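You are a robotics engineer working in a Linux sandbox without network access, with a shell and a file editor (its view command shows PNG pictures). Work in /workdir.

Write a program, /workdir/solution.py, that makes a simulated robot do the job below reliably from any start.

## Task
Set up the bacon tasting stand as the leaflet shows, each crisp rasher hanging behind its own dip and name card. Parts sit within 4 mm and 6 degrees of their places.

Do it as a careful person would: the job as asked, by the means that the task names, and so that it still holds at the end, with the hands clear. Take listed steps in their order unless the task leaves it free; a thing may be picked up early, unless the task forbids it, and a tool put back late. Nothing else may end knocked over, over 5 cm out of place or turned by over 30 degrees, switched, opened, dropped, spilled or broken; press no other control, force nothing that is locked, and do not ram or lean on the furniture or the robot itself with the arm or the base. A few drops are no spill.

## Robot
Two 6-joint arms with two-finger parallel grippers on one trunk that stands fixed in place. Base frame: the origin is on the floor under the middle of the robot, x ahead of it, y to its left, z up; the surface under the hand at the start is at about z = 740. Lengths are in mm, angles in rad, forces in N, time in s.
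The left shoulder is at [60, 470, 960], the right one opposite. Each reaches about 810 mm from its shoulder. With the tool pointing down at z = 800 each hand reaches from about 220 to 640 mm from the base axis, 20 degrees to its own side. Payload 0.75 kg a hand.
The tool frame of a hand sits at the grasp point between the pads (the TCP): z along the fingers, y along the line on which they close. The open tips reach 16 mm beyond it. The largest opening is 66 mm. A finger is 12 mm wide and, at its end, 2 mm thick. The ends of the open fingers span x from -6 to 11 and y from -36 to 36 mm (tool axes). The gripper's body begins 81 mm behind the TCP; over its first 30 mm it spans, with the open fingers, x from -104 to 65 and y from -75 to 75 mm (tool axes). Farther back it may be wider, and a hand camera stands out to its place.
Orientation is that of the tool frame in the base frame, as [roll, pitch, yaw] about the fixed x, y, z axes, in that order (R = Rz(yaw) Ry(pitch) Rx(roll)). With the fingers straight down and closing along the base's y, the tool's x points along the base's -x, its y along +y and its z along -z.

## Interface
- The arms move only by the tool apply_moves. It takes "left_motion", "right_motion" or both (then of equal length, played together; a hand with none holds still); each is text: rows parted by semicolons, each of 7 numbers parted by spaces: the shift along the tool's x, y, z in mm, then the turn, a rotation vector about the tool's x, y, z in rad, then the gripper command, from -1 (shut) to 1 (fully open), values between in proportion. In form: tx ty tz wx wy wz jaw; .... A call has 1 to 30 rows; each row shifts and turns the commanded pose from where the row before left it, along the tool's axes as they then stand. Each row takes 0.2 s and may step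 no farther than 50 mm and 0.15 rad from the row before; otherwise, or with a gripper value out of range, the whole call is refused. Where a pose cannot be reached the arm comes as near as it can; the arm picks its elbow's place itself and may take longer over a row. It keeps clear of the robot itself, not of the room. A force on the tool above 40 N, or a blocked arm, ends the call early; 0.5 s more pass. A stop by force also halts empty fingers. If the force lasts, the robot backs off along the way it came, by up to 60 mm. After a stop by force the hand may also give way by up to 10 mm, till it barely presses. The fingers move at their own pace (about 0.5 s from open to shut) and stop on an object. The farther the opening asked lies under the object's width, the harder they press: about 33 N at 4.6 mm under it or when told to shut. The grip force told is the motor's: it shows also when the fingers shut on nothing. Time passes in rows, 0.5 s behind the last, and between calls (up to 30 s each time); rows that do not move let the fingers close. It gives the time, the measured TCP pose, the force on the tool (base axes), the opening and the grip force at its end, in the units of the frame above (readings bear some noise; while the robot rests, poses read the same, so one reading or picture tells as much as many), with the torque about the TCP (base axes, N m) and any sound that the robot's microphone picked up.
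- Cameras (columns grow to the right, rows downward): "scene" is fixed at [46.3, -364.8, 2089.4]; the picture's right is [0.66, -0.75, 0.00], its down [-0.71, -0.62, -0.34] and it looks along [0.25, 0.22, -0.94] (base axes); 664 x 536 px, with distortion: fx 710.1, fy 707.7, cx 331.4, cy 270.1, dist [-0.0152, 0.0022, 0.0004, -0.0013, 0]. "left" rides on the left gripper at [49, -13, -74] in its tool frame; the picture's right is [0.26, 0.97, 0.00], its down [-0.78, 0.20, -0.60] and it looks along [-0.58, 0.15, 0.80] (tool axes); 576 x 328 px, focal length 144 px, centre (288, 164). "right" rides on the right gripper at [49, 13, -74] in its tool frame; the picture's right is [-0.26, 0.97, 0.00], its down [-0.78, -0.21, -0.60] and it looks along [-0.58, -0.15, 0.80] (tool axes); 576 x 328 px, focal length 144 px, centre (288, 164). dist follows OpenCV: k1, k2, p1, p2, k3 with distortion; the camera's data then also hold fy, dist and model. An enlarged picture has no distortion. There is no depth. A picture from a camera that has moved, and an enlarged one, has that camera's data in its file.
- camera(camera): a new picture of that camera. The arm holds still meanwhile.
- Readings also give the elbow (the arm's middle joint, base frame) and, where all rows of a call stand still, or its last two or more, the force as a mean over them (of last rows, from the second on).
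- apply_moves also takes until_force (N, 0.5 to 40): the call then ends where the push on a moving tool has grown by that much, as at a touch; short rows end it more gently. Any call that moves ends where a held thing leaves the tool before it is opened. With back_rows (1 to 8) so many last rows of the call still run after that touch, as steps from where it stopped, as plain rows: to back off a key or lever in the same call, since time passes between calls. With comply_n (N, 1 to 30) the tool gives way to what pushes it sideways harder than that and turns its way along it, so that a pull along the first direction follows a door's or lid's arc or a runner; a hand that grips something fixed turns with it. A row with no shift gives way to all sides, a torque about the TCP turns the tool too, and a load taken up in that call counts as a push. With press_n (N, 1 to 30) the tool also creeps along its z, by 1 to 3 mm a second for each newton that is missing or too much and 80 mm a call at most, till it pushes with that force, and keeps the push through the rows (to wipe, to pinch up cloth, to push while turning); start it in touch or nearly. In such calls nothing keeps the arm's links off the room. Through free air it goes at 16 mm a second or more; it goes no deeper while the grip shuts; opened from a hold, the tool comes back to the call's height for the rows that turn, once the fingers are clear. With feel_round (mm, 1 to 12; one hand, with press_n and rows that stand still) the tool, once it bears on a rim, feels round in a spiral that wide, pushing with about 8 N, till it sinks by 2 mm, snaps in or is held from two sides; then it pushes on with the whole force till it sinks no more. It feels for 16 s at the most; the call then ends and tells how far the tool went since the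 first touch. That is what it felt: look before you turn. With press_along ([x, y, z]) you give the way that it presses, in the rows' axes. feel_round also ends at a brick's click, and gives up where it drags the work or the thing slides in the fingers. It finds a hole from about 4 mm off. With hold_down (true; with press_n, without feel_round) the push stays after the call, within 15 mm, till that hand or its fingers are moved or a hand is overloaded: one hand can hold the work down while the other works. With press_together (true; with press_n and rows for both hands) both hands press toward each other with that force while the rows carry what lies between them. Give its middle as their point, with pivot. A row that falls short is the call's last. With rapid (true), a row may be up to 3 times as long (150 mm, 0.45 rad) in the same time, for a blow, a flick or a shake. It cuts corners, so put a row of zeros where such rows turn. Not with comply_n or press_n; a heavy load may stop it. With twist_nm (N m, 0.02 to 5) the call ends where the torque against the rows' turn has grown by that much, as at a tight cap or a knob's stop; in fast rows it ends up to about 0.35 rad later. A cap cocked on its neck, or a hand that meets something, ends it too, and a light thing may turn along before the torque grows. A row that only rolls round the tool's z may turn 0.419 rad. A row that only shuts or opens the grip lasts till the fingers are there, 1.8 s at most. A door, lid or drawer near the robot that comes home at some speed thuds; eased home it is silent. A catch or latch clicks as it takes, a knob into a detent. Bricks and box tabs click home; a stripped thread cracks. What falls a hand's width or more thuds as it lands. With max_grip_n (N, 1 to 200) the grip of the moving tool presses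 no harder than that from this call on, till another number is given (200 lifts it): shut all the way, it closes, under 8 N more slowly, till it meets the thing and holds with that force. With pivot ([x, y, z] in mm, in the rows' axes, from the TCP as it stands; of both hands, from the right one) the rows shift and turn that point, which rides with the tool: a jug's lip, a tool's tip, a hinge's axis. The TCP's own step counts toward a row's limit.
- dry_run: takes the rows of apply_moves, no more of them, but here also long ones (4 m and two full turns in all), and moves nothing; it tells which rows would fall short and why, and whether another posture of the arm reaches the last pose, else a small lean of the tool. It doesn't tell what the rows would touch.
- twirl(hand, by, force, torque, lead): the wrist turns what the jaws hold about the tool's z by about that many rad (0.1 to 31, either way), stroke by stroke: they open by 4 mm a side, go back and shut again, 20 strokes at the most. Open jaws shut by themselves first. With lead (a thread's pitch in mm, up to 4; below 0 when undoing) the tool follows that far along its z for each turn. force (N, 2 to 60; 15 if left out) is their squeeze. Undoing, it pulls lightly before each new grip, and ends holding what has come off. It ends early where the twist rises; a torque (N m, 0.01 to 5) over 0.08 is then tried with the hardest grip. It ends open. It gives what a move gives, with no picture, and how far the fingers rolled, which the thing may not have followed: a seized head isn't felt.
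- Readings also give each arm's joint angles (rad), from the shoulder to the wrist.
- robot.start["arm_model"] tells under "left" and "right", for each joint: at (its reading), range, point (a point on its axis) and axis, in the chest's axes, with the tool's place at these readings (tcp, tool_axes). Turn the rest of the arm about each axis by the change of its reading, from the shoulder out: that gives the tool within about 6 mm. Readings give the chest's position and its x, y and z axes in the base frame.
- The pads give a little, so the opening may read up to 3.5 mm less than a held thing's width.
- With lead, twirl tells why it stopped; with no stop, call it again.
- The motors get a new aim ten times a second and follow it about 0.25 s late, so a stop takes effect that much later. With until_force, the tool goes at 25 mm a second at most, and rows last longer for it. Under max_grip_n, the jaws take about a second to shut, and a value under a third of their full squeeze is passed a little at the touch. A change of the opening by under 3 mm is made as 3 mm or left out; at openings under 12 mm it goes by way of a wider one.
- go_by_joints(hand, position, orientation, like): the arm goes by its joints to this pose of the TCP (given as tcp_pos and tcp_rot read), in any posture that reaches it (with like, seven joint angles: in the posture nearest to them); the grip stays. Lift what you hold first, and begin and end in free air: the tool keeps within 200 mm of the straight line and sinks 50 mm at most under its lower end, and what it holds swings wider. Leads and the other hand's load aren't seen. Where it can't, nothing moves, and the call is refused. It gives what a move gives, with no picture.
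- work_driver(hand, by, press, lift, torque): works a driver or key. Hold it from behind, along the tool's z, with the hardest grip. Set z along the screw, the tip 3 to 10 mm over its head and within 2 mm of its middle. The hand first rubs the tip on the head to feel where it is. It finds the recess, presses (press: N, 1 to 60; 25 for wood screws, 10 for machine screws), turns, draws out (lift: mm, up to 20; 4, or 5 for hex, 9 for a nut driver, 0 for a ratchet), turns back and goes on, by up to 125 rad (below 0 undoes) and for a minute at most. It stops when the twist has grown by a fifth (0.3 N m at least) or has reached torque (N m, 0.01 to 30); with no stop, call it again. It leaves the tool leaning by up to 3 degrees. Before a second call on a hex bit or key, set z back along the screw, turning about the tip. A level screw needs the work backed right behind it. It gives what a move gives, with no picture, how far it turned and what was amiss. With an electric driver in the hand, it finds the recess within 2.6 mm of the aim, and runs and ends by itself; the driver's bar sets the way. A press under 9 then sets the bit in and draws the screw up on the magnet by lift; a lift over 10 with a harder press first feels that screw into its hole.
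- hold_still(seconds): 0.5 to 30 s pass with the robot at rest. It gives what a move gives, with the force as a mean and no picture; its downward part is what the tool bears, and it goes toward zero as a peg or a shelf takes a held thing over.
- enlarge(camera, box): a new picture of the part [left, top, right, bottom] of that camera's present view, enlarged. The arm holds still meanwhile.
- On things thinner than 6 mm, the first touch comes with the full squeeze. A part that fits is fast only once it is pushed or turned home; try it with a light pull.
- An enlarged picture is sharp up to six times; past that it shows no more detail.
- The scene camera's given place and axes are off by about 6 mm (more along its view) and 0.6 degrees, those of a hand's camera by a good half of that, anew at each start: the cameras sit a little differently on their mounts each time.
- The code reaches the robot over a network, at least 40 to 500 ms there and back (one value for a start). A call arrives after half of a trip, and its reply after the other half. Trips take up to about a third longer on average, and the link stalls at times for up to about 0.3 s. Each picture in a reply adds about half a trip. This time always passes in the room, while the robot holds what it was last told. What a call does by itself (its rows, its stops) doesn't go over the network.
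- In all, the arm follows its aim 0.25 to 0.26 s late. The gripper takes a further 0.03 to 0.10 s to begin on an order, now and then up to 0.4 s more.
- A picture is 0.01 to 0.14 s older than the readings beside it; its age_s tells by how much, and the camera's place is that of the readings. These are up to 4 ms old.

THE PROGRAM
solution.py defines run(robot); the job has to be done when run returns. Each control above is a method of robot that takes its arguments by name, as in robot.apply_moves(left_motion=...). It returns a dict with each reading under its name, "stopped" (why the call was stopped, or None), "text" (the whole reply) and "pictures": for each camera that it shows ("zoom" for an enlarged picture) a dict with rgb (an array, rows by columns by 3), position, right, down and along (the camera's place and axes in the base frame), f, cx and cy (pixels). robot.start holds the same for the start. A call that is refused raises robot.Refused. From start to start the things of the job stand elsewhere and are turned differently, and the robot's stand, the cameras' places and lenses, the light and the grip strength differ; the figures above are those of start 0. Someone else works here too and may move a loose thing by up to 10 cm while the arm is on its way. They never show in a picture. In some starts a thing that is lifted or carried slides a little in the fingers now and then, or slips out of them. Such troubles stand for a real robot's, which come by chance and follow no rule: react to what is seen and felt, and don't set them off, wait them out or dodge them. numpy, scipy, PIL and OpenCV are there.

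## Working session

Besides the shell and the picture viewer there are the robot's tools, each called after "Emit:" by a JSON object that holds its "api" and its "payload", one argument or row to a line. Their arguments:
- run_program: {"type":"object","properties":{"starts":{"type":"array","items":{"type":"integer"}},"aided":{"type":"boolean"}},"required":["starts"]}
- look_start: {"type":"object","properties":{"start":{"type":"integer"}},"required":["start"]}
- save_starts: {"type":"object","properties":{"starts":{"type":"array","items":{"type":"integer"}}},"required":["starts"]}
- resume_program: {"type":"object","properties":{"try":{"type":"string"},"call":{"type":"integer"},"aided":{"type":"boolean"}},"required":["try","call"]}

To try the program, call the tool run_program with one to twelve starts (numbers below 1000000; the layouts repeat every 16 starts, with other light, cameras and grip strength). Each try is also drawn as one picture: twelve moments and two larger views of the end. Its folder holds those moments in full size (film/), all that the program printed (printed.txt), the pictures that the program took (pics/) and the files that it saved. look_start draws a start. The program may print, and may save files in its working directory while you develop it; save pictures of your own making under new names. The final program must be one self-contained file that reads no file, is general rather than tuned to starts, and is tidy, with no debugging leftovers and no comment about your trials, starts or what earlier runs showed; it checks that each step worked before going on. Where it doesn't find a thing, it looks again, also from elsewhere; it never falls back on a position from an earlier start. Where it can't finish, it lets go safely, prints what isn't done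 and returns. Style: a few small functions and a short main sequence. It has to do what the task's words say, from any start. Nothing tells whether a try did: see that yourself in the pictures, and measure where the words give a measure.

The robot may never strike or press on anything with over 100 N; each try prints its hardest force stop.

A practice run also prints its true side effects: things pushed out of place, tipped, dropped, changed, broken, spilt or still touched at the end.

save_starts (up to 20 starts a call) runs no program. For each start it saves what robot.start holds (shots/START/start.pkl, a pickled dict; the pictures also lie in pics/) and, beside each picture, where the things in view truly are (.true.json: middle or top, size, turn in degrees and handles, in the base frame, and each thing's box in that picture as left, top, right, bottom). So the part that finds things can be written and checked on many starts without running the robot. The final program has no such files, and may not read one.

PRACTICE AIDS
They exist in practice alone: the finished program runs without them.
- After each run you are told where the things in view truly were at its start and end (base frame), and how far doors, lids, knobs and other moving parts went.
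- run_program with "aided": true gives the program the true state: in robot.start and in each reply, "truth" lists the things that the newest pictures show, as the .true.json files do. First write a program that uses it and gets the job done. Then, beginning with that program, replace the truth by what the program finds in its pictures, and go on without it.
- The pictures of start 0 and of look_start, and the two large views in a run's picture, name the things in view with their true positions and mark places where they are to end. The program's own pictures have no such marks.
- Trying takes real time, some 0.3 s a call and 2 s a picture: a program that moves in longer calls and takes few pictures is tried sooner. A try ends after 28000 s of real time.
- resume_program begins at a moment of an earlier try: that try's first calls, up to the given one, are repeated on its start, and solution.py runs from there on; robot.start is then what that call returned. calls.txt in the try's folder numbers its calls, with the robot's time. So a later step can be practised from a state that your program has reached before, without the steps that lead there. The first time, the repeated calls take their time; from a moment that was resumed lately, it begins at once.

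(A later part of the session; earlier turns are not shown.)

```bash
cd /workdir; cat dev/trailer.py; cat dev/lib.py; cat dev/seg.sh; ls runs; ls runs/023*; cat build.sh; cat dev/g1.py
```

```text
# ======== development trailer
import pickle, time, builtins, traceback, os
np.set_printoptions(precision=1, suppress=True, linewidth=200)
DEV = dict(t=0, truth={}, n=0, calls=0, log=open('dev.txt', 'w'), cpu=time.process_time(), world=None)
TRUE_NAMES = {CUP: dict(maple='mustard cup', pepper='barbecue sauce cup', chilli='ketchup cup', herb='herb dip cup'),
              CARD: {f: f + ' name card' for f in COLUMNS}, RASHER: {f: 'crisp %s rasher' % f for f in COLUMNS},
              STAND: {'': 'walnut tasting stand'}, RAIL: {'': 'bacon rail'}}
def say(*a):
    builtins.print('%6.1f #%d' % (DEV['t'], DEV['calls']), *a, file=DEV['log'], flush=True)
def print(*a):
    say('PRINT', *a); builtins.print('%.0f' % DEV['t'], *a)
def truth_of(thing):
    c = [t for t in DEV['truth'].get('all', []) if t['name'] == TRUE_NAMES.get(thing.kind, {}).get(thing.label) or (thing.kind is POST and 'post' in t['name'])]
    if not c: return ''
    mid = carry(thing.T, (thing.kind.corners[1:].min(0) + thing.kind.corners[1:].max(0)) / 2)
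    t = min(c, key=lambda t: norm(mid - t['centre']))
    return 'est-true %s yaw %.1f tilt %s' % (mid - t['centre'], (yaw_of(thing.T) / DEG - t['yaw'] + 90) % 180 - 90 if thing.kind.period else 0, t.get('tilt'))
class Spy:
    def __init__(s, robot): s.r = robot; s.start = robot.start; s.Refused = robot.Refused
    def __getattr__(s, name):
        def call(**k):
            r = getattr(s.r, name)(**k); DEV['calls'] += 1
            DEV['t'] = r.get('time_s', DEV['t'])
            if r.get('truth'): DEV['truth']['all'] = r['truth']
            odd = [l for l in r['text'].split('\n') if l.split(':')[0].split('_')[0] not in ('time', 'left', 'right', 'chest position', 'chest axes')] if name == 'apply_moves' else []
            odd = [l[:200] for l in odd if any(w in l.lower() for w in ('sound', 'short', 'stop', 'thud', 'click', 'crack', 'slip', 'left the'))]
            odd = [l for l in odd if not l.startswith('stops so far')]
            if odd or r.get('stopped'): say('REPLY', r.get('stopped'), odd)
            return r
        return call
def dev_picture(views, things, tag):
    ims = []
    for v in views:
        im = (255 * (np.clip(v.rgb, 0, 255) / 255) ** .65).astype(np.uint8); k = 1.5 if im.shape[1] < 700 else 1
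        im = cv2.resize(im, None, fx=k, fy=k, interpolation=cv2.INTER_CUBIC)
        for thing in things:
            E = v.edges(thing, thing.T)
            if len(E):
                u, _ = v.normals(E, thing.T); m, n, f = v.match(E, thing.T, 2)
                for a, b, c in zip(u, m, f): cv2.circle(im, tuple((((a + .5) * k - .5) * 16).astype(int)), 16, (0, 255, 0) if c and norm(a - b) < 1.2 else (255, 0, 255), -1, cv2.LINE_AA, 4)
        ims.append(im)
    DEV['n'] += 1; name = 'v%03d_%s' % (DEV['n'], tag.replace('the ', '').replace(' ', '_'))
    cv2.imwrite(name + '.jpg', np.hstack(ims)[:, :, ::-1], [1, 85])
    w = DEV['world']
    pickle.dump(dict(views=[dict(rgb=cv2.imencode('.png', v.raw)[1], f=v.f, cx=v.centre[0] + .5, cy=v.centre[1] + .5, T=v.T, hands=getattr(v, 'handpose', None)) for v in views],
                     things=[(t.kind.name, t.label, t.T, t.known, w.things.index(t.support) if t.support else None) for t in w.things], truth=DEV['truth'].get('all')), open(name + '.pkl', 'wb'))
    return name
_init = View.__init__
def _view_init(s, picture, *a, **k): _init(s, picture, *a, **k); s.raw = picture['rgb']
View.__init__ = _view_init
_look = World.look
def _wlook(s, arm, *a):
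    v = _look(s, arm, *a); v.handpose = (arm.tool, arm.gap); DEV['views'] = (DEV.get('views', []) + [v])[-2:]; return v
World.look = _wlook
_fit = fit
def fit(views, thing, T, doubt, reach, about=None):
    r = _fit(views, thing, T, doubt, reach, about); share, U = r.share, r.T
    if DEV.get('verbose') and DEV.get('lastfit') != (thing, tuple(doubt), DEV['calls']):
        DEV['lastfit'] = (thing, tuple(doubt), DEV['calls'])
        ref = T if about is None else about; d = inv(ref) @ U @ inv(T) @ ref
        say('     fit %s %.2f' % (thing, share), d[:3, 3], rotvec(d[:3, :3]) / DEG)
    return r
def traced(name, before=None, after=None, verbose=False):
    f = globals()[name]
    def g(*a, **k):
        if before: before(*a)
        old = DEV.get('verbose'); DEV['verbose'] = verbose or old; r = None
        try:
            r = f(*a, **k); return r
        finally:
            DEV['verbose'] = old
            if after:
                try: after(r, *a)
                except Exception: say(traceback.format_exc())
    globals()[name] = g
def off(w, part):
    d = inv(w.stand.T @ part.goal) @ part.T; return 'off %s lean %.1f' % (d[:3, 3], lean_of(d) / DEG)
def desc(s): return '%s corner %.0f tilt %.0f lean %.0f slope %.1f cost %.1f at %s on %s' % (s.arm.side, s.corner, np.arccos(-s.grasp[2, 2]) / DEG, lean_of(s.posture) / DEG, norm(s.way[:2]) / s.way[2], s.cost, s.place[:3, 3], s.support)
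traced('inspect', None, lambda r, w, arm, p: say('  inspect', p, dev_picture(DEV['views'], [p] + [p.support] * bool(p.support), 'inspect ' + str(p)), truth_of(p), off(w, p)), True)
def _hold_before(arm, views): DEV['held'] = arm.load
traced('check_hold', _hold_before, lambda r, arm, views: say('  hold gap %.1f' % arm.gap, truth_of(DEV['held'])), True)
def _confirm_after(r, w, views, thing, near):
    load = [a.load for a in w.arms if a.load]
    if load and thing.kind is not load[0].kind: say('  aim', truth_of(thing), dev_picture(views, load + [thing], 'aim ' + str(load[0])))
traced('confirm', None, _confirm_after, True)
traced('insert', None, lambda r, w, s, nudge: say('  insert', r, nudge, s.arm.load and (s.arm.miss(s.tool, s.arm.held[:3, 3]), 'gap', s.arm.gap)))
def true_off(w, part):
    all = DEV['truth'].get('all', []); st = [t for t in all if 'stand' in t['name']]
    c = [t for t in all if t['name'] == TRUE_NAMES.get(part.kind, {}).get(part.label) or (part.kind is POST and 'post' in t['name'])]
    if not c or not st: return ''
    mid = (part.kind.corners[1:].min(0) + part.kind.corners[1:].max(0)) / 2; t = min(c, key=lambda t: norm(carry(part.T, mid) - t['centre']))
    R = w.stand.T[:3, :3]; posts = [np.array(t['centre']) for t in all if 'post' in t['name']]
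    if len(posts) == 2 and abs(norm(posts[0] - posts[1]) - 336) < 4:
        d = posts[0] - posts[1]; d = d * np.sign(d @ R[:, 0]); R = rz(np.arctan2(d[1], d[0]))
    return 'true %s/%s' % (R.T @ (np.array(t['centre']) - st[0]['centre']) + [0, 0, 18] - carry(part.goal, mid), t['tilt'])
_zoom = World.zoom
def _wzoom(s, points):
    v = _zoom(s, points); DEV['views'] = (DEV.get('views', []) + [v])[-2:]; return v
World.zoom = _wzoom
def _review_after(r, w, parts, within):
    say('REVIEW', dev_picture(DEV['views'], parts + [w.stand], 'review'), 'amiss', [str(p) for p in r or []], 'stand', untwist(inv(w.stand.home) @ w.stand.T)[3:],
        *['\n      %s %s %s' % (p, off(w, p), true_off(w, p)) for p in parts if p.kind in ALOFT or p.kind is parts[-1].kind or p in (r or [])])
traced('review', None, _review_after, True)
traced('adjust', lambda w, p: (say('ADJUST', p, off(w, p)), builtins.print('%.0f adjust' % DEV['t'], p)))
traced('take', lambda w, p, s: say('TAKE', p, desc(s), 'cpu %.0f' % time.process_time()))
traced('put', lambda w, p, s: say('PUT', p, desc(s)))
traced('survey', None, lambda r, w, v, things: say('SURVEY', dev_picture([v], [t for t in things if t.known], 'survey'), 'lost', [str(t) for t in things if not t.known], *['\n      %s %s' % (t, truth_of(t)) for t in things if t.known and t.kind in (STAND, RAIL, CUP)]))
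traced('calibrate', None, lambda r, w: say('CALIBRATED', *[(a.zeros / DEG, rotvec((inv(a.given_mount) @ a.mount)[:3, :3]) / DEG, (inv(a.given_mount) @ a.mount)[:3, 3], untwist(inv(at(*a.shoulder)) @ a.footing) / np.repeat([DEG, 1], 3)) for a in w.arms], truth_of(w.stand)))
_sighting = sighting
DEV['sight'] = []
def sighting(views, thing, T, predict):
    f = _fit(views, thing, T, *(((1, 1, 1, 5, 5, 5), 1.5) if thing is GRIPPER else (LOOSE, 4))); old = thing.T; thing.T = f.T; d = inv(old) @ f.T
    say('  cal %s %.2f' % (thing, f.share), d[:3, 3], rotvec(d[:3, :3]) / DEG, 'cam', views[0].T[:3, 3], 'f', [round(v.f) for v in views], dev_picture(views, [thing], 'cal') if DEV.get('calpics') else ''); thing.T = old
    DEV['sight'].append((thing.kind.name, f.share, inv(views[0].T) @ f.T, f.certainty, [(a.q, a.given_mount) for a in DEV['world'].arms], views[0].T))
    return _sighting(views, thing, T, predict)
DEV['servo'] = []
_follow = Arm.follow
def _afollow(s, poses, learn=True):
    rec = dict(side=s.side, t=DEV['t'], start=s.q.copy(), want=s.angles_at(poses[-1]), lag=np.c_[s.bias, s.play], load=str(s.load), learn=learn, n=len(poses), before=s.command)
    _follow(s, poses, learn); rec.update(q=s.q.copy(), cmd=s.command, aim=s.aim, way=s.way); DEV['servo'].append(rec)
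Arm.follow = _afollow
_move = Arm.move
def _amove(s, T, *a, **k):
    try: _move(s, T, *a, **k)
    finally: say('       move z %.0f miss' % T[2, 3], s.miss(T, s.held[:3, 3] if s.load else TIP), rotvec(s.tool[:3, :3] @ T[:3, :3].T) / DEG, 'strain %.2f' % s.strain(T))
Arm.move = _amove
_winit = World.__init__
def _world_init(s, robot): _winit(s, robot); DEV['world'] = s
World.__init__ = _world_init
_run = run
def run(robot):
    try: _run(Spy(robot))
    except Exception as e: print(repr(e) if 'enough' in repr(e) else traceback.format_exc()[-700:])
    pickle.dump(dict(servo=DEV['servo'], sight=DEV['sight'], truth=DEV['truth'].get('all')), open('log.pkl', 'wb'))
    say('END cpu %.0f' % time.process_time())
# the program's parts, for offline work
import glob,time
from util import *
exec(''.join(open(f).read() for f in sorted(glob.glob('/workdir/src/[a-z]_*.py'))))
def overlay(view,thing,T,im=None,reach=2):
    im=gam(np.clip(view.rgb,0,255)) if im is None else im
    E=view.edges(thing,T)
    if len(E):
        u,_=view.normals(E,T);m,n,f=view.match(E,T,reach)
        for a,b,c in zip(u,m,f):cv2.circle(im,tuple((a*16).astype(int)),14,(0,255,0) if c and norm(a-b)<1.2 else (255,0,255),-1,cv2.LINE_AA,4)
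    return im
def crop(view,thing,T,size=(400,300),reach=2,label=''):
    E=np.vstack(thing.kind.edges(carry(inv(T),view.T[:3,3])));u=view.pixels(carry(T,E[:,:3]));u=np.clip(u,0,view.rgb.shape[1::-1])
    c=(u.min(0)+u.max(0))/2;s=min(np.array(size)/(np.ptp(u,axis=0)*1.2+20));A=np.array([[s,0,size[0]/2-s*c[0]],[0,s,size[1]/2-s*c[1]]])
    im=cv2.warpAffine(gam(np.clip(view.rgb,0,255)),A,size,flags=cv2.INTER_CUBIC);E=view.edges(thing,T)
    if len(E):
        u,_=view.normals(E,T);m,n,f=view.match(E,T,reach)
        for a,b,k in zip(u,m,f):cv2.circle(im,tuple(((a*s+A[:,2])*16).astype(int)),16,(0,255,0) if k and norm(a-b)<1.2 else (255,0,255),-1,cv2.LINE_AA,4)
    cv2.putText(im,label,(4,16),0,.5,(255,255,0),1,cv2.LINE_AA);return im
KINDS={k.name:k for k in (STAND,LEAFLET,RACK,HOLDER,BLOCK,CUP,CARD,POST,RAIL,RASHER)}
def saved(run,n):
    f=glob.glob(f'/workdir/runs/{run}/v{n:03d}_*.pkl')[0];d=pickle.load(open(f,'rb'));things=[]
    for name,label,T,known,sup in d['things']:
        t=Thing(KINDS[name],label);t.T,t.lost=T,not known;things.append(t)
    for t,x in zip(things,d['things']):t.support=None if x[4] is None else things[x[4]]
    B=TRUNK+[b for t in things if t.known for b in t.bodies()]
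    views=[View(dict(v,rgb=cv2.imdecode(v['rgb'],1)),v['T'],fingers(*v['hands']) if v['hands'] else [],B) for v in d['views']]
    return views,things,d['truth']
def show(views,things,name='a',k=1.5):
    ims=[]
    for v in views:
        im=cv2.resize(gam(np.clip(v.rgb,0,255)),None,fx=k,fy=k,interpolation=cv2.INTER_CUBIC)
        for thing in things:
            E=v.edges(thing,thing.T)
            if len(E):
                u,_=v.normals(E,thing.T);m,n,f=v.match(E,thing.T,2)
                for a,b,c in zip(u,m,f):cv2.circle(im,tuple((((a+.5)*k-.5)*16).astype(int)),16,(0,255,0) if c and norm(a-b)<1.2 else (255,0,255),-1,cv2.LINE_AA,4)
        ims.append(im)
    if name:sheet(ims,2,name)
    return ims
#!/bin/bash
# seg.sh run from to [pattern to drop]
awk -v a=$2 -v b=$3 '$1+0>=a && $1+0<=b' /workdir/runs/$1/dev.txt | grep -Ev "${4:-zzzz}" | sed 's/the //g; s/est-true/e-t/; s/  */ /g; s/\[ /[/g' | cut -c1-190
002_start1
003_start0
004_start0
005_start0
005_start13
006_start10
006_start5
007_start10
008_start10
009_start10
010_start10
011_start10
012_start10
013_start0
013_start13
014_start0
015_start0
016_start0
017_start1
017_start10
017_start11
017_start12
017_start2
017_start3
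017_start4
017_start5
017_start6
017_start7
017_start8
017_start9
019_start0
019_start5
020_start0
020_start1
020_start10
020_start3
020_start5
020_start8
021_start0
021_start1
021_start3
022_start0
022_start1
022_start10
022_start11
022_start13
022_start2
022_start3
022_start4
022_start5
022_start6
022_start7
022_start8
023_start2
023_start8
runs/023_start2:
calls.txt
dev.txt
film
film.png
log.pkl
pics
printed.txt
solution.py
v001_survey.jpg
v001_survey.pkl
v002_survey.jpg
v002_survey.pkl
v003_inspect_chilli_cup.jpg
v003_inspect_chilli_cup.pkl
v004_aim_chilli_cup.jpg
v004_aim_chilli_cup.pkl
v005_aim_chilli_cup.jpg
v005_aim_chilli_cup.pkl
v006_aim_chilli_cup.jpg
v006_aim_chilli_cup.pkl
v007_inspect_chilli_cup.jpg
v007_inspect_chilli_cup.pkl
v008_inspect_herb_cup.jpg
v008_inspect_herb_cup.pkl
v009_inspect_herb_cup.jpg
v009_inspect_herb_cup.pkl
v010_inspect_herb_cup.jpg
v010_inspect_herb_cup.pkl
v011_aim_herb_cup.jpg
v011_aim_herb_cup.pkl
v012_inspect_herb_cup.jpg
v012_inspect_herb_cup.pkl
v013_inspect_pepper_cup.jpg
v013_inspect_pepper_cup.pkl
v014_aim_pepper_cup.jpg
v014_aim_pepper_cup.pkl
v015_aim_pepper_cup.jpg
v015_aim_pepper_cup.pkl
v016_inspect_pepper_cup.jpg
v016_inspect_pepper_cup.pkl
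v017_inspect_maple_cup.jpg
v017_inspect_maple_cup.pkl
v018_aim_maple_cup.jpg
v018_aim_maple_cup.pkl
v019_inspect_maple_cup.jpg
v019_inspect_maple_cup.pkl
v020_review.jpg
v020_review.pkl
v021_inspect_herb_card.jpg
v021_inspect_herb_card.pkl
v022_aim_herb_card.jpg
v022_aim_herb_card.pkl
v023_inspect_herb_card.jpg
v023_inspect_herb_card.pkl
v024_inspect_herb_card.jpg
v024_inspect_herb_card.pkl
v025_aim_herb_card.jpg
v025_aim_herb_card.pkl
v026_inspect_herb_card.jpg
v026_inspect_herb_card.pkl
v027_inspect_chilli_card.jpg
v027_inspect_chilli_card.pkl
v028_aim_chilli_card.jpg
v028_aim_chilli_card.pkl
v029_inspect_chilli_card.jpg
v029_inspect_chilli_card.pkl
v030_inspect_pepper_card.jpg
v030_inspect_pepper_card.pkl
v031_aim_pepper_card.jpg
v031_aim_pepper_card.pkl
v032_inspect_pepper_card.jpg
v032_inspect_pepper_card.pkl
v033_inspect_maple_card.jpg
v033_inspect_maple_card.pkl
v034_aim_maple_card.jpg
v034_aim_maple_card.pkl
v035_inspect_maple_card.jpg
v035_inspect_maple_card.pkl
v036_review.jpg
v036_review.pkl
v037_inspect_second_post.jpg
v037_inspect_second_post.pkl
v038_aim_second_post.jpg
v038_aim_second_post.pkl
v039_inspect_second_post.jpg
v039_inspect_second_post.pkl
v040_inspect_second_post.jpg
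v040_inspect_second_post.pkl
v041_aim_second_post.jpg
v041_aim_second_post.pkl
v042_inspect_second_post.jpg
v042_inspect_second_post.pkl
v043_inspect_first_post.jpg
v043_inspect_first_post.pkl
v044_aim_first_post.jpg
v044_aim_first_post.pkl
v045_inspect_first_post.jpg
v045_inspect_first_post.pkl
v046_review.jpg
v046_review.pkl
v047_inspect_rail.jpg
v047_inspect_rail.pkl
v048_aim_rail.jpg
v048_aim_rail.pkl
v049_inspect_rail.jpg
v049_inspect_rail.pkl
v050_review.jpg
v050_review.pkl
v051_inspect_maple_rasher.jpg
v051_inspect_maple_rasher.pkl
v052_aim_maple_rasher.jpg
v052_aim_maple_rasher.pkl
v053_aim_maple_rasher.jpg
v053_aim_maple_rasher.pkl
v054_survey.jpg
v054_survey.pkl
v055_survey.jpg
v055_survey.pkl
v056_survey.jpg
v056_survey.pkl
v057_survey.jpg
v057_survey.pkl
v058_survey.jpg
v058_survey.pkl
v059_survey.jpg
v059_survey.pkl
v060_survey.jpg
v060_survey.pkl
v061_inspect_pepper_rasher.jpg
v061_inspect_pepper_rasher.pkl
v062_aim_pepper_rasher.jpg
v062_aim_pepper_rasher.pkl
v063_inspect_pepper_rasher.jpg
v063_inspect_pepper_rasher.pkl
v064_inspect_chilli_rasher.jpg
v064_inspect_chilli_rasher.pkl
v065_aim_chilli_rasher.jpg
v065_aim_chilli_rasher.pkl
v066_inspect_chilli_rasher.jpg
v066_inspect_chilli_rasher.pkl
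v067_inspect_herb_rasher.jpg
v067_inspect_herb_rasher.pkl
v068_aim_herb_rasher.jpg
v068_aim_herb_rasher.pkl
v069_inspect_herb_rasher.jpg
v069_inspect_herb_rasher.pkl
v070_survey.jpg
v070_survey.pkl
v071_survey.jpg
v071_survey.pkl
v072_survey.jpg
v072_survey.pkl
v073_survey.jpg
v073_survey.pkl
v074_survey.jpg
v074_survey.pkl
v075_survey.jpg
v075_survey.pkl
v076_survey.jpg
v076_survey.pkl
v077_survey.jpg
v077_survey.pkl
v078_survey.jpg
v078_survey.pkl
v079_survey.jpg
v079_survey.pkl
v080_survey.jpg
v080_survey.pkl
v081_survey.jpg
v081_survey.pkl
v082_survey.jpg
v082_survey.pkl
v083_survey.jpg
v083_survey.pkl
v084_survey.jpg
v084_survey.pkl
v085_survey.jpg
v085_survey.pkl
v086_survey.jpg
v086_survey.pkl
v087_survey.jpg
v087_survey.pkl
v088_survey.jpg
v088_survey.pkl
v089_survey.jpg
v089_survey.pkl
v090_survey.jpg
v090_survey.pkl
v091_survey.jpg
v091_survey.pkl
v092_survey.jpg
v092_survey.pkl
v093_survey.jpg
v093_survey.pkl
v094_survey.jpg
v094_survey.pkl
v095_survey.jpg
v095_survey.pkl
v096_survey.jpg
v096_survey.pkl
v097_survey.jpg
v097_survey.pkl
v098_survey.jpg
v098_survey.pkl
v099_survey.jpg
v099_survey.pkl
v100_survey.jpg
v100_survey.pkl
v101_survey.jpg
v101_survey.pkl
v102_survey.jpg
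v102_survey.pkl
v103_survey.jpg
v103_survey.pkl
v104_survey.jpg
v104_survey.pkl
v105_survey.jpg
v105_survey.pkl
v106_survey.jpg
v106_survey.pkl
v107_survey.jpg
v107_survey.pkl
v108_survey.jpg
v108_survey.pkl
v109_survey.jpg
v109_survey.pkl
v110_survey.jpg
v110_survey.pkl
v111_survey.jpg
v111_survey.pkl

runs/023_start8:
calls.txt
dev.txt
film
film.png
log.pkl
pics
printed.txt
solution.py
v001_survey.jpg
v001_survey.pkl
v002_survey.jpg
v002_survey.pkl
v003_inspect_maple_cup.jpg
v003_inspect_maple_cup.pkl
v004_inspect_maple_cup.jpg
v004_inspect_maple_cup.pkl
v005_inspect_maple_cup.jpg
v005_inspect_maple_cup.pkl
v006_aim_maple_cup.jpg
v006_aim_maple_cup.pkl
v007_inspect_maple_cup.jpg
v007_inspect_maple_cup.pkl
v008_inspect_chilli_cup.jpg
v008_inspect_chilli_cup.pkl
v009_inspect_chilli_cup.jpg
v009_inspect_chilli_cup.pkl
v010_inspect_chilli_cup.jpg
v010_inspect_chilli_cup.pkl
v011_aim_chilli_cup.jpg
v011_aim_chilli_cup.pkl
v012_inspect_chilli_cup.jpg
v012_inspect_chilli_cup.pkl
v013_inspect_herb_cup.jpg
v013_inspect_herb_cup.pkl
v014_aim_herb_cup.jpg
v014_aim_herb_cup.pkl
v015_inspect_herb_cup.jpg
v015_inspect_herb_cup.pkl
v016_inspect_pepper_cup.jpg
v016_inspect_pepper_cup.pkl
v017_inspect_pepper_cup.jpg
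v017_inspect_pepper_cup.pkl
v018_inspect_pepper_cup.jpg
v018_inspect_pepper_cup.pkl
v019_aim_pepper_cup.jpg
v019_aim_pepper_cup.pkl
v020_inspect_pepper_cup.jpg
v020_inspect_pepper_cup.pkl
v021_review.jpg
v021_review.pkl
v022_inspect_maple_card.jpg
v022_inspect_maple_card.pkl
v023_aim_maple_card.jpg
v023_aim_maple_card.pkl
v024_inspect_maple_card.jpg
v024_inspect_maple_card.pkl
v025_inspect_maple_card.jpg
v025_inspect_maple_card.pkl
v026_aim_maple_card.jpg
v026_aim_maple_card.pkl
v027_inspect_maple_card.jpg
v027_inspect_maple_card.pkl
v028_inspect_pepper_card.jpg
v028_inspect_pepper_card.pkl
v029_aim_pepper_card.jpg
v029_aim_pepper_card.pkl
v030_inspect_pepper_card.jpg
v030_inspect_pepper_card.pkl
v031_survey.jpg
v031_survey.pkl
v032_inspect_chilli_card.jpg
v032_inspect_chilli_card.pkl
v033_survey.jpg
v033_survey.pkl
v034_inspect_herb_card.jpg
v034_inspect_herb_card.pkl
v035_aim_herb_card.jpg
v035_aim_herb_card.pkl
v036_inspect_herb_card.jpg
v036_inspect_herb_card.pkl
v037_inspect_pepper_card.jpg
v037_inspect_pepper_card.pkl
v038_survey.jpg
v038_survey.pkl
v039_inspect_chilli_card.jpg
v039_inspect_chilli_card.pkl
v040_survey.jpg
v040_survey.pkl
v041_inspect_pepper_card.jpg
v041_inspect_pepper_card.pkl
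v042_survey.jpg
v042_survey.pkl
v043_inspect_chilli_card.jpg
v043_inspect_chilli_card.pkl
v044_aim_chilli_card.jpg
v044_aim_chilli_card.pkl
v045_aim_chilli_card.jpg
v045_aim_chilli_card.pkl
v046_inspect_chilli_card.jpg
v046_inspect_chilli_card.pkl
v047_inspect_chilli_card.jpg
v047_inspect_chilli_card.pkl
v048_aim_chilli_card.jpg
v048_aim_chilli_card.pkl
v049_aim_chilli_card.jpg
v049_aim_chilli_card.pkl
v050_inspect_chilli_card.jpg
v050_inspect_chilli_card.pkl
v051_inspect_chilli_card.jpg
v051_inspect_chilli_card.pkl
v052_aim_chilli_card.jpg
v052_aim_chilli_card.pkl
v053_aim_chilli_card.jpg
v053_aim_chilli_card.pkl
v054_inspect_chilli_card.jpg
v054_inspect_chilli_card.pkl
v055_inspect_pepper_card.jpg
v055_inspect_pepper_card.pkl
v056_survey.jpg
v056_survey.pkl
v057_inspect_pepper_card.jpg
v057_inspect_pepper_card.pkl
v058_survey.jpg
v058_survey.pkl
#!/bin/bash
cd /workdir; cat src/[a-z]_*.py > solution.py
[ "$1" = dev ] && cat dev/trailer.py >> solution.py
[ -n "$2" ] && cat "$2" >> solution.py
python -m py_compile solution.py && wc -l solution.py
import sys,cv2,glob,numpy as np
from util import *
ims=[]
for spec in sys.argv[1:]:
    run,n=spec.split(':');ims.append(cv2.imread(glob.glob(f'/workdir/runs/{run}/v{int(n):03d}_*.jpg')[0])[:,:,::-1])
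sheet(ims,1)
```

```bash
cd /workdir; df -h . | tail -1; grep -n "TAKE\|PUT" runs/023_start2/dev.txt | cut -c1-170; grep -n "rasher" runs/023_start2/dev.txt | head -5
```

```text
/dev/vda        252G  4.3G   77G   6% /
37: 246.1 #96 TAKE the chilli cup left corner 0 tilt 36 lean 0 slope 0.0 cost 1.5 at [628. 283. 740.] on None cpu 60
43: 270.6 #104 PUT the chilli cup left corner 0 tilt 36 lean 0 slope 0.0 cost 3.0 at [ 442.5 -120.2  748. ] on the stand
80: 335.0 #139 TAKE the herb cup left corner 0 tilt 36 lean 0 slope 0.0 cost 2.5 at [652.8 115.  740. ] on None cpu 67
89: 364.9 #150 PUT the herb cup left corner 0 tilt 36 lean 0 slope 0.0 cost 1.5 at [ 260. -120.  740.] on None
103: 395.0 #166 TAKE the herb cup right corner 0 tilt 0 lean 0 slope 0.0 cost 0.1 at [ 260. -120.  740.] on None cpu 68
109: 435.7 #177 PUT the herb cup right corner 0 tilt 0 lean 0 slope 0.0 cost 0.0 at [ 448.  -199.6  748.8] on the stand
123: 458.3 #190 TAKE the pepper cup left corner 0 tilt 36 lean 0 slope 0.0 cost 1.4 at [647.8 198.9 740. ] on None cpu 69
130: 496.9 #201 PUT the pepper cup left corner 0 tilt 36 lean 0 slope 0.0 cost 1.4 at [436.8 -40.6 747.6] on the stand
153: 530.3 #220 TAKE the maple cup left corner 0 tilt 0 lean 0 slope 0.0 cost 0.1 at [441.5 316.8 740. ] on None cpu 71
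160: 552.0 #229 PUT the maple cup left corner 0 tilt 0 lean 0 slope 0.0 cost 0.6 at [430.5  39.8 748.7] on the stand
187: 596.8 #250 TAKE the herb card left corner 0 tilt 0 lean 0 slope 0.0 cost 0.4 at [387.2 201.2 752. ] on the card holder cpu 73
194: 620.8 #258 PUT the herb card left corner -28 tilt 0 lean 0 slope 0.0 cost 0.3 at [374.5  35.  762. ] on the stand
210: 646.6 #272 TAKE the herb card right corner 0 tilt 15 lean 0 slope 0.0 cost 0.8 at [374.   34.3 761.5] on the stand cpu 74
217: 688.5 #284 PUT the herb card right corner -28 tilt 15 lean 0 slope 0.0 cost 1.0 at [ 392.6 -203.9  762. ] on the stand
232: 712.4 #297 TAKE the chilli card left corner 0 tilt 35 lean 0 slope 0.0 cost 1.7 at [482.1 202.  752.6] on the card holder cpu 76
244: 755.1 #311 PUT the chilli card left corner -28 tilt 35 lean 0 slope 0.0 cost 1.9 at [ 387.  -124.6  761.8] on the stand
264: 786.3 #327 TAKE the pepper card left corner 0 tilt 15 lean 0 slope 0.0 cost 1.0 at [435.8 199.6 749.3] on the card holder cpu 77
271: 804.3 #334 PUT the pepper card left corner -28 tilt 15 lean 0 slope 0.0 cost 0.7 at [379.7 -44.4 762.4] on the stand
290: 834.9 #350 TAKE the maple card left corner 0 tilt 0 lean 0 slope 0.0 cost 0.5 at [527.6 203.4 752.6] on the card holder cpu 79
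298: 852.8 #357 PUT the maple card left corner -28 tilt 0 lean 0 slope 0.0 cost 0.3 at [373.6  34.1 762. ] on the stand
333: 897.1 #377 TAKE the second post left corner 0 tilt 10 lean 0 slope 0.0 cost 0.2 at [310.8 257.2 744. ] on the post block cpu 81
341: 920.7 #385 PUT the second post left corner 0 tilt 10 lean 0 slope 0.0 cost 0.0 at [488.5  91.9 747.9] on the stand
360: 951.5 #401 TAKE the second post right corner 0 tilt 40 lean 0 slope 0.0 cost 1.2 at [488.7  92.1 748. ] on the stand cpu 82
372: 999.5 #415 PUT the second post right corner 0 tilt 40 lean 0 slope 0.0 cost 1.3 at [ 513.6 -244.   748. ] on the stand
388:1024.8 #428 TAKE the first post left corner 0 tilt 10 lean 0 slope 0.0 cost 0.0 at [293.8 206.  743.6] on the post block cpu 84
397:1059.6 #439 PUT the first post left corner 0 tilt 10 lean 0 slope 0.0 cost 0.0 at [489.   91.6 747.6] on the stand
434:1103.3 #459 TAKE the rail right corner 0 tilt 15 lean 0 slope 0.0 cost 1.4 at [315.5 -77.3 740. ] on None cpu 86
440:1127.8 #467 PUT the rail right corner 0 tilt 15 lean 0 slope 0.0 cost 1.8 at [501.3 -75.6 897.9] on the stand
471:1170.3 #487 TAKE the maple rasher right corner 0 tilt 28 lean 0 slope 0.0 cost 2.5 at [ 520.5 -426.3  856. ] on the rack cpu 90
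479:1199.1 #496 PUT the maple rasher right corner 0 tilt 28 lean 15 slope 0.4 cost 8.7 at [492.2  44.  911.9] on the stand
512:1345.4 #542 TAKE the pepper rasher right corner 0 tilt 15 lean 0 slope 0.0 cost 0.9 at [ 398.3 -447.   856. ] on the rack cpu 94
523:1373.7 #553 PUT the pepper rasher right corner 0 tilt 15 lean 8 slope 0.4 cost 6.5 at [497.8 -35.6 912. ] on the stand
541:1405.0 #568 TAKE the chilli rasher right corner 0 tilt 15 lean 0 slope 0.0 cost 0.8 at [ 582.3 -415.6  851.7] on the rack cpu 95
552:1434.2 #579 PUT the chilli rasher right corner 0 tilt 15 lean 0 slope 0.4 cost 2.7 at [ 504.1 -116.4  912.7] on the stand
571:1465.1 #594 TAKE the herb rasher right corner 0 tilt 0 lean 0 slope 0.0 cost 0.4 at [ 457.7 -437.3  853.1] on the rack cpu 96
580:1491.1 #603 PUT the herb rasher right corner 0 tilt 0 lean 0 slope 0.0 cost 1.5 at [ 510.5 -196.   911.9] on the stand
471:1170.3 #487 TAKE the maple rasher right corner 0 tilt 28 lean 0 slope 0.0 cost 2.5 at [ 520.5 -426.3  856. ] on the rack cpu 90
473:1182.5 #491      fit the maple rasher 0.67 [-1.  -0.8  0.8] [-1.9 -0.7  1. ]
474:1182.5 #491   inspect the maple rasher v051_inspect_maple_rasher est-true [ 1.8 -6.3 -1.7] yaw 0.9 tilt 0 off [471.8  -8.4 -57.7] lean 2.1
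479:1199.1 #496 PUT the maple rasher right corner 0 tilt 28 lean 15 slope 0.4 cost 8.7 at [492.2  44.  911.9] on the stand
480:1205.4 #499      fit the maple rasher 0.67 [-1.  -0.6 -1.7] [ 0.5 -1.3 -1.8]
```

```bash
cd /workdir/dev; ./seg.sh 023_start2 1165 1230; ./seg.sh 023_start2 1340 1520
```

```text
1170.3 #487 fit stand 0.98 [0. 0. -0.1] [-0. -0. 0.]
1170.3 #487 fit maple cup 0.93 [0.4 0.5 0.1] [0.1 0.1 0. ]
1170.3 #487 fit pepper cup 0.94 [0.5 0.7 -0. ] [0. 0.1 -0. ]
1170.3 #487 fit chilli cup 0.96 [-1.1 -0.8 0. ] [0.3 -0.2 -0. ]
1170.3 #487 fit herb cup 0.96 [-0.5 0. 0.2] [0.3 -0.2 -0. ]
1170.3 #487 fit maple card 0.79 [-0.7 -0.1 0.1] [-0.2 -0.1 0.1]
1170.3 #487 fit maple card 0.83 [-0.7 0.6 0.5] [0.9 -0.3 0.3]
1170.3 #487 fit pepper card 0.84 [0.5 -0. 0. ] [0.4 0.1 0.5]
1170.3 #487 fit chilli card 0.88 [-0.7 -0.6 -0. ] [0.1 0.3 0.5]
1170.3 #487 fit herb card 0.78 [-0.6 -0.3 0. ] [-0.4 0.1 0.2]
1170.3 #487 fit herb card 0.77 [-0.5 -1.8 0.7] [-2.3 0.1 -0.1]
1170.3 #487 fit rail 0.97 [-1.1 -0.9 0. ] [-1.3 -0. -0. ]
1170.3 #487 REVIEW v050_review amiss [] stand [0. 0. -0.1] 
1170.3 #487 TAKE maple rasher right corner 0 tilt 28 lean 0 slope 0.0 cost 2.5 at [520.5 -426.3 856. ] on rack cpu 90
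1182.5 #491 fit rack 0.75 [0.3 0.2 -2.6] [0. -0.3 0.3]
1182.5 #491 fit maple rasher 0.67 [-1. -0.8 0.8] [-1.9 -0.7 1. ]
1182.5 #491 inspect maple rasher v051_inspect_maple_rasher e-t [1.8 -6.3 -1.7] yaw 0.9 tilt 0 off [471.8 -8.4 -57.7] lean 2.1
1186.8 #492 move z 891 miss [1.2 -3.1 0.3] [-0.1 -0.2 -0.2] strain -0.16
1189.0 #493 move z 861 miss [-0.8 1.9 -1.5] [0.4 0.4 0.2] strain -0.06
1190.8 #494 move z 861 miss [1.3 -0.1 1.3] [-0.1 -0.5 0.1] strain -0.06
1199.1 #496 move z 959 miss [-0.7 0.4 -1.9] [0.1 0.4 -0.2] strain -0.37
1199.1 #496 PUT maple rasher right corner 0 tilt 28 lean 15 slope 0.4 cost 8.7 at [492.2 44. 911.9] on stand
1205.4 #499 fit maple rasher 0.67 [-1. -0.6 -1.7] [0.5 -1.3 -1.8]
1205.4 #499 fit maple rasher 0.67 [-1.2 -0.7 -1.6] [0.4 -1.9 -1.9]
1205.4 #499 hold gap 19.6 e-t [0.4 -2.1 0.3] yaw 2.8 tilt 17
1205.4 #499 fit stand 0.95 [0.3 -0.5 -0.5] [-0. -0. 0.2]
1205.4 #499 aim e-t [2.4 -4. -0.4] yaw -0.5 tilt 0 v052_aim_maple_rasher
1214.1 #501 move z 921 miss [8.4 -3. 10.4] [1. -1. -0.9] strain -0.25
1216.6 #502 move z 921 miss [7. -3.5 10.1] [0.9 -1. -0.7] strain -0.25
1219.0 #503 move z 921 miss [7.4 -2.6 10.1] [0.7 -0.8 -0.5] strain -0.25
1221.9 #504 move z 921 miss [7.1 -1.4 10.2] [1. -1.1 -0.5] strain -0.25
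1225.5 #505 insert False 0 (array([7.1, -2.8, 14.1]), 'gap', 17.8)
1345.4 #542 SURVEY v060_survey lost ['maple rasher']
1345.4 #542 TAKE pepper rasher right corner 0 tilt 15 lean 0 slope 0.0 cost 0.9 at [398.3 -447. 856. ] on rack cpu 94
1351.4 #545 fit rack 0.82 [0.7 -0.4 -2.5] [0.1 0.5 0.2]
1351.4 #545 fit pepper rasher 0.77 [-1.5 -0.8 0.3] [-1.9 -0.1 0.3]
1351.4 #545 inspect pepper rasher v061_inspect_pepper_rasher e-t [0.5 -5.6 -2.2] yaw 0.1 tilt 0 off [403.6 -131.9 -58.2] lean 1.9
1355.7 #546 move z 892 miss [0.2 5.6 2.7] [1.1 -0.3 0.6] strain -0.41
1357.9 #547 move z 862 miss [1.4 5.2 2.2] [1. -0.2 0.4] strain -0.29
1359.9 #548 move z 862 miss [-0.5 3.8 -1.6] [0.8 0.3 -0.3] strain -0.29
1361.8 #549 move z 862 miss [1.6 2.7 0.9] [0.6 -0.5 -0.1] strain -0.29
1363.7 #550 move z 862 miss [-0.6 2.1 0. ] [0.5 0.1 -0. ] strain -0.29
1365.5 #551 move z 862 miss [-0.6 0. 0.2] [-0. 0.1 0.1] strain -0.29
1373.7 #553 move z 960 miss [-2.5 -4.6 -2.5] [-0.4 0. -0.6] strain -0.65
1373.7 #553 PUT pepper rasher right corner 0 tilt 15 lean 8 slope 0.4 cost 6.5 at [497.8 -35.6 912. ] on stand
1380.7 #556 fit pepper rasher 0.64 [0.8 -0.9 -1.9] [0.8 -0.5 -0.3]
1380.7 #556 fit pepper rasher 0.70 [2.2 -0.4 -4.3] [0.9 1.1 -0.1]
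1380.7 #556 hold gap 19.6 e-t [2.2 -3.2 0.3] yaw -0.1 tilt 8
1380.7 #556 fit stand 0.67 [1.8 0.5 0.8] [-0.1 0. 0.2]
1380.7 #556 fit stand 0.70 [-2.4 -2.7 1.1] [0. 0.4 -0.8]
1380.7 #556 aim e-t [2.7 -5.2 0.8] yaw -0.4 tilt 0 v062_aim_pepper_rasher
1388.6 #558 move z 923 miss [3.1 -0.9 3. ] [-0.3 -1.1 -1.2] strain -0.26
1390.6 #559 move z 923 miss [2.6 -1.6 2.4] [-0.5 -0.4 -1.1] strain -0.26
1392.4 #560 move z 923 miss [2.4 -1.3 0.2] [-0.4 -0.4 -0.8] strain -0.26
1394.3 #561 move z 923 miss [0.3 0.3 0.9] [0.1 0.1 -0.3] strain -0.26
1396.5 #562 insert True 0 (array([1.9, -1.8, -0.2]), 'gap', 25.2)
1398.3 #563 move z 919 miss [0. -1.9 -0.4] [-0.5 0. 0. ] strain -0.26
1402.4 #565 move z 951 miss [-0.5 -0.9 4. ] [-0. -0.4 -0.2] strain -0.24
1405.0 #566 move z 1001 miss [1. -0.5 1.9] [0.3 -0.3 -0.5] strain -0.23
1405.0 #568 fit stand 0.83 [1.1 -0.2 0.7] [-0.1 0. 0.1]
1405.0 #568 fit pepper rasher 0.38 [-2.9 -1.5 -0.2] [2.3 -0.2 -0.2]
1405.0 #568 inspect pepper rasher v063_inspect_pepper_rasher e-t [3.6 -19.9 0.5] yaw 1.3 tilt 0 off [-2.9 -1.5 -0.2] lean 2.3
1405.0 #568 TAKE chilli rasher right corner 0 tilt 15 lean 0 slope 0.0 cost 0.8 at [582.3 -415.6 851.7] on rack cpu 95
1412.6 #571 fit rack 0.81 [-1.8 0.4 -2.2] [-0. -0.4 0.3]
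1412.6 #571 fit chilli rasher 0.81 [0.6 -1. 0.7] [-1.7 -0.4 0.2]
1412.6 #571 inspect chilli rasher v064_inspect_chilli_rasher e-t [1.3 -6.9 -1.5] yaw 0.1 tilt 0 off [305.5 52.4 -58. ] lean 1.9
1416.1 #572 move z 893 miss [0.2 -0.6 -3. ] [0.4 0.4 -0. ] strain -0.62
1418.3 #573 move z 862 miss [-0.5 4.1 -2.9] [0.6 0.3 0.1] strain -0.54
1420.3 #574 move z 862 miss [-0.8 1.8 -1.9] [0.2 0.2 -0. ] strain -0.54
1422.2 #575 move z 862 miss [-0.9 1.6 -1.7] [0.2 0.2 0.4] strain -0.54
1424.1 #576 move z 862 miss [1.9 1.4 0.4] [0.2 -0.3 0.2] strain -0.54
1425.9 #577 move z 862 miss [-2.7 0.5 -1.8] [0.1 0.5 -0.1] strain -0.54
1434.2 #579 move z 960 miss [1.5 -1.4 0. ] [-0. -0.1 -0.2] strain -0.78
1434.2 #579 PUT chilli rasher right corner 0 tilt 15 lean 0 slope 0.4 cost 2.7 at [504.1 -116.4 912.7] on stand
1440.5 #582 fit chilli rasher 0.64 [0.6 -0.8 -0.9] [0.9 0.2 -0.8]
1440.5 #582 fit chilli rasher 0.64 [1.4 -0.5 -2.2] [0.8 1.1 -0.6]
1440.5 #582 hold gap 19.6 e-t [1.1 -3.8 -0.1] yaw 0.4 tilt 2
1440.5 #582 fit stand 0.70 [0.1 -0.1 -0.5] [-0. -0.3 0. ]
1440.5 #582 fit stand 0.70 [-1.4 -3.5 -0.6] [-0.2 -0.5 1.1]
1440.5 #582 aim e-t [2. -4.5 -0.7] yaw -0.5 tilt 0 v065_aim_chilli_rasher
1448.6 #584 move z 921 miss [2. -1.1 1.1] [-0.3 -0.6 -0. ] strain -0.46
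1450.5 #585 move z 921 miss [0.2 -0.3 1.9] [-0.1 -0.1 0. ] strain -0.46
1452.3 #586 move z 921 miss [-0.2 -0.3 1.4] [-0.2 0. -0. ] strain -0.46
1454.1 #587 move z 921 miss [1.1 -0.2 1.3] [-0.1 -0.3 -0.1] strain -0.46
1456.4 #588 insert True 0 (array([-0.4, 0.4, 0.6]), 'gap', 19.6)
1458.2 #589 move z 918 miss [-0.3 -0.5 0.3] [-0.2 0.1 0. ] strain -0.46
1462.4 #591 move z 950 miss [-0.6 -0.9 1.2] [-0.2 -0.2 -0.4] strain -0.38
1465.1 #592 move z 1000 miss [0.5 -1.6 1.4] [-0. -0.2 -0.1] strain -0.23
1465.1 #594 fit stand 0.78 [0.9 0.2 -0.2] [-0.1 -0.1 -0. ]
1465.1 #594 fit stand 0.80 [0.7 -3.6 -0.6] [-0.3 -0.1 -0. ]
1465.1 #594 fit chilli rasher 0.68 [-0.6 -0.1 0.7] [0.5 0.4 -0. ]
1465.1 #594 inspect chilli rasher v066_inspect_chilli_rasher e-t [3.5 -4.4 0.5] yaw 0.4 tilt 0 off [-0.6 -0.1 0.7] lean 0.6
1465.1 #594 TAKE herb rasher right corner 0 tilt 0 lean 0 slope 0.0 cost 0.4 at [457.7 -437.3 853.1] on rack cpu 96
1472.8 #597 fit rack 0.82 [-0. -0.1 -2.9] [-0. -0.1 0.2]
1472.8 #597 fit herb rasher 0.72 [-1.1 -0.4 1.2] [1.4 -0.3 4.4]
1472.8 #597 inspect herb rasher v067_inspect_herb_rasher e-t [0.4 -3.3 -1.7] yaw 4.2 tilt 0 off [236.5 -70.4 -58.2] lean 1.5
1476.6 #598 move z 893 miss [-1.2 4.8 -4.3] [0.8 0.5 0.4] strain -0.80
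1478.8 #599 move z 862 miss [-0.5 3.2 -2.7] [0.4 0.3 0.2] strain -0.71
1480.9 #600 move z 862 miss [0.5 0.7 -2.3] [0.1 0. 0. ] strain -0.71
1482.7 #601 move z 862 miss [-0.2 0.8 0.4] [0.1 0. 0. ] strain -0.71
1491.1 #603 move z 960 miss [-1.2 -4.3 -1.5] [-0.3 0.5 -0.7] strain -0.83
1491.1 #603 PUT herb rasher right corner 0 tilt 0 lean 0 slope 0.0 cost 1.5 at [510.5 -196. 911.9] on stand
1497.4 #606 fit herb rasher 0.68 [-0.6 -1. -0.4] [1.5 0.8 -0.9]
1497.4 #606 fit herb rasher 0.73 [0.3 -0.6 -1.7] [1.5 2.8 -0.9]
1497.4 #606 hold gap 19.2 e-t [0.8 -3.6 0. ] yaw 1.5 tilt 3
1497.4 #606 fit stand 0.94 [0.2 -0.3 -0.2] [0. -0.2 -0.1]
1497.4 #606 aim e-t [2.1 -3.9 -0.6] yaw -0.7 tilt 0 v068_aim_herb_rasher
1505.2 #608 move z 924 miss [0.2 1.3 -0.6] [-0.1 -0.2 -0.1] strain -0.52
1507.0 #609 move z 924 miss [-1. 0.5 0. ] [-0.1 0.2 -0.1] strain -0.52
1508.8 #610 move z 924 miss [1.4 1. -0.9] [0.1 -0.5 0. ] strain -0.52
1510.7 #611 move z 924 miss [-0.7 -0.5 0.3] [-0.1 0.2 0.1] strain -0.52
1512.7 #612 insert True 0 (array([0.1, -0.6, 1.8]), 'gap', 19.2)
1514.5 #613 move z 922 miss [0.1 -0.4 1.6] [-0. 0. 0.] strain -0.52
1518.6 #615 move z 951 miss [0.6 -0.8 3.5] [-0. -0.4 -0.2] strain -0.46
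```

```bash
cd /workdir/dev; python g1.py 023_start2:51 023_start2:61 023_start2:62 023_start2:63
```

```text
(no output)
```

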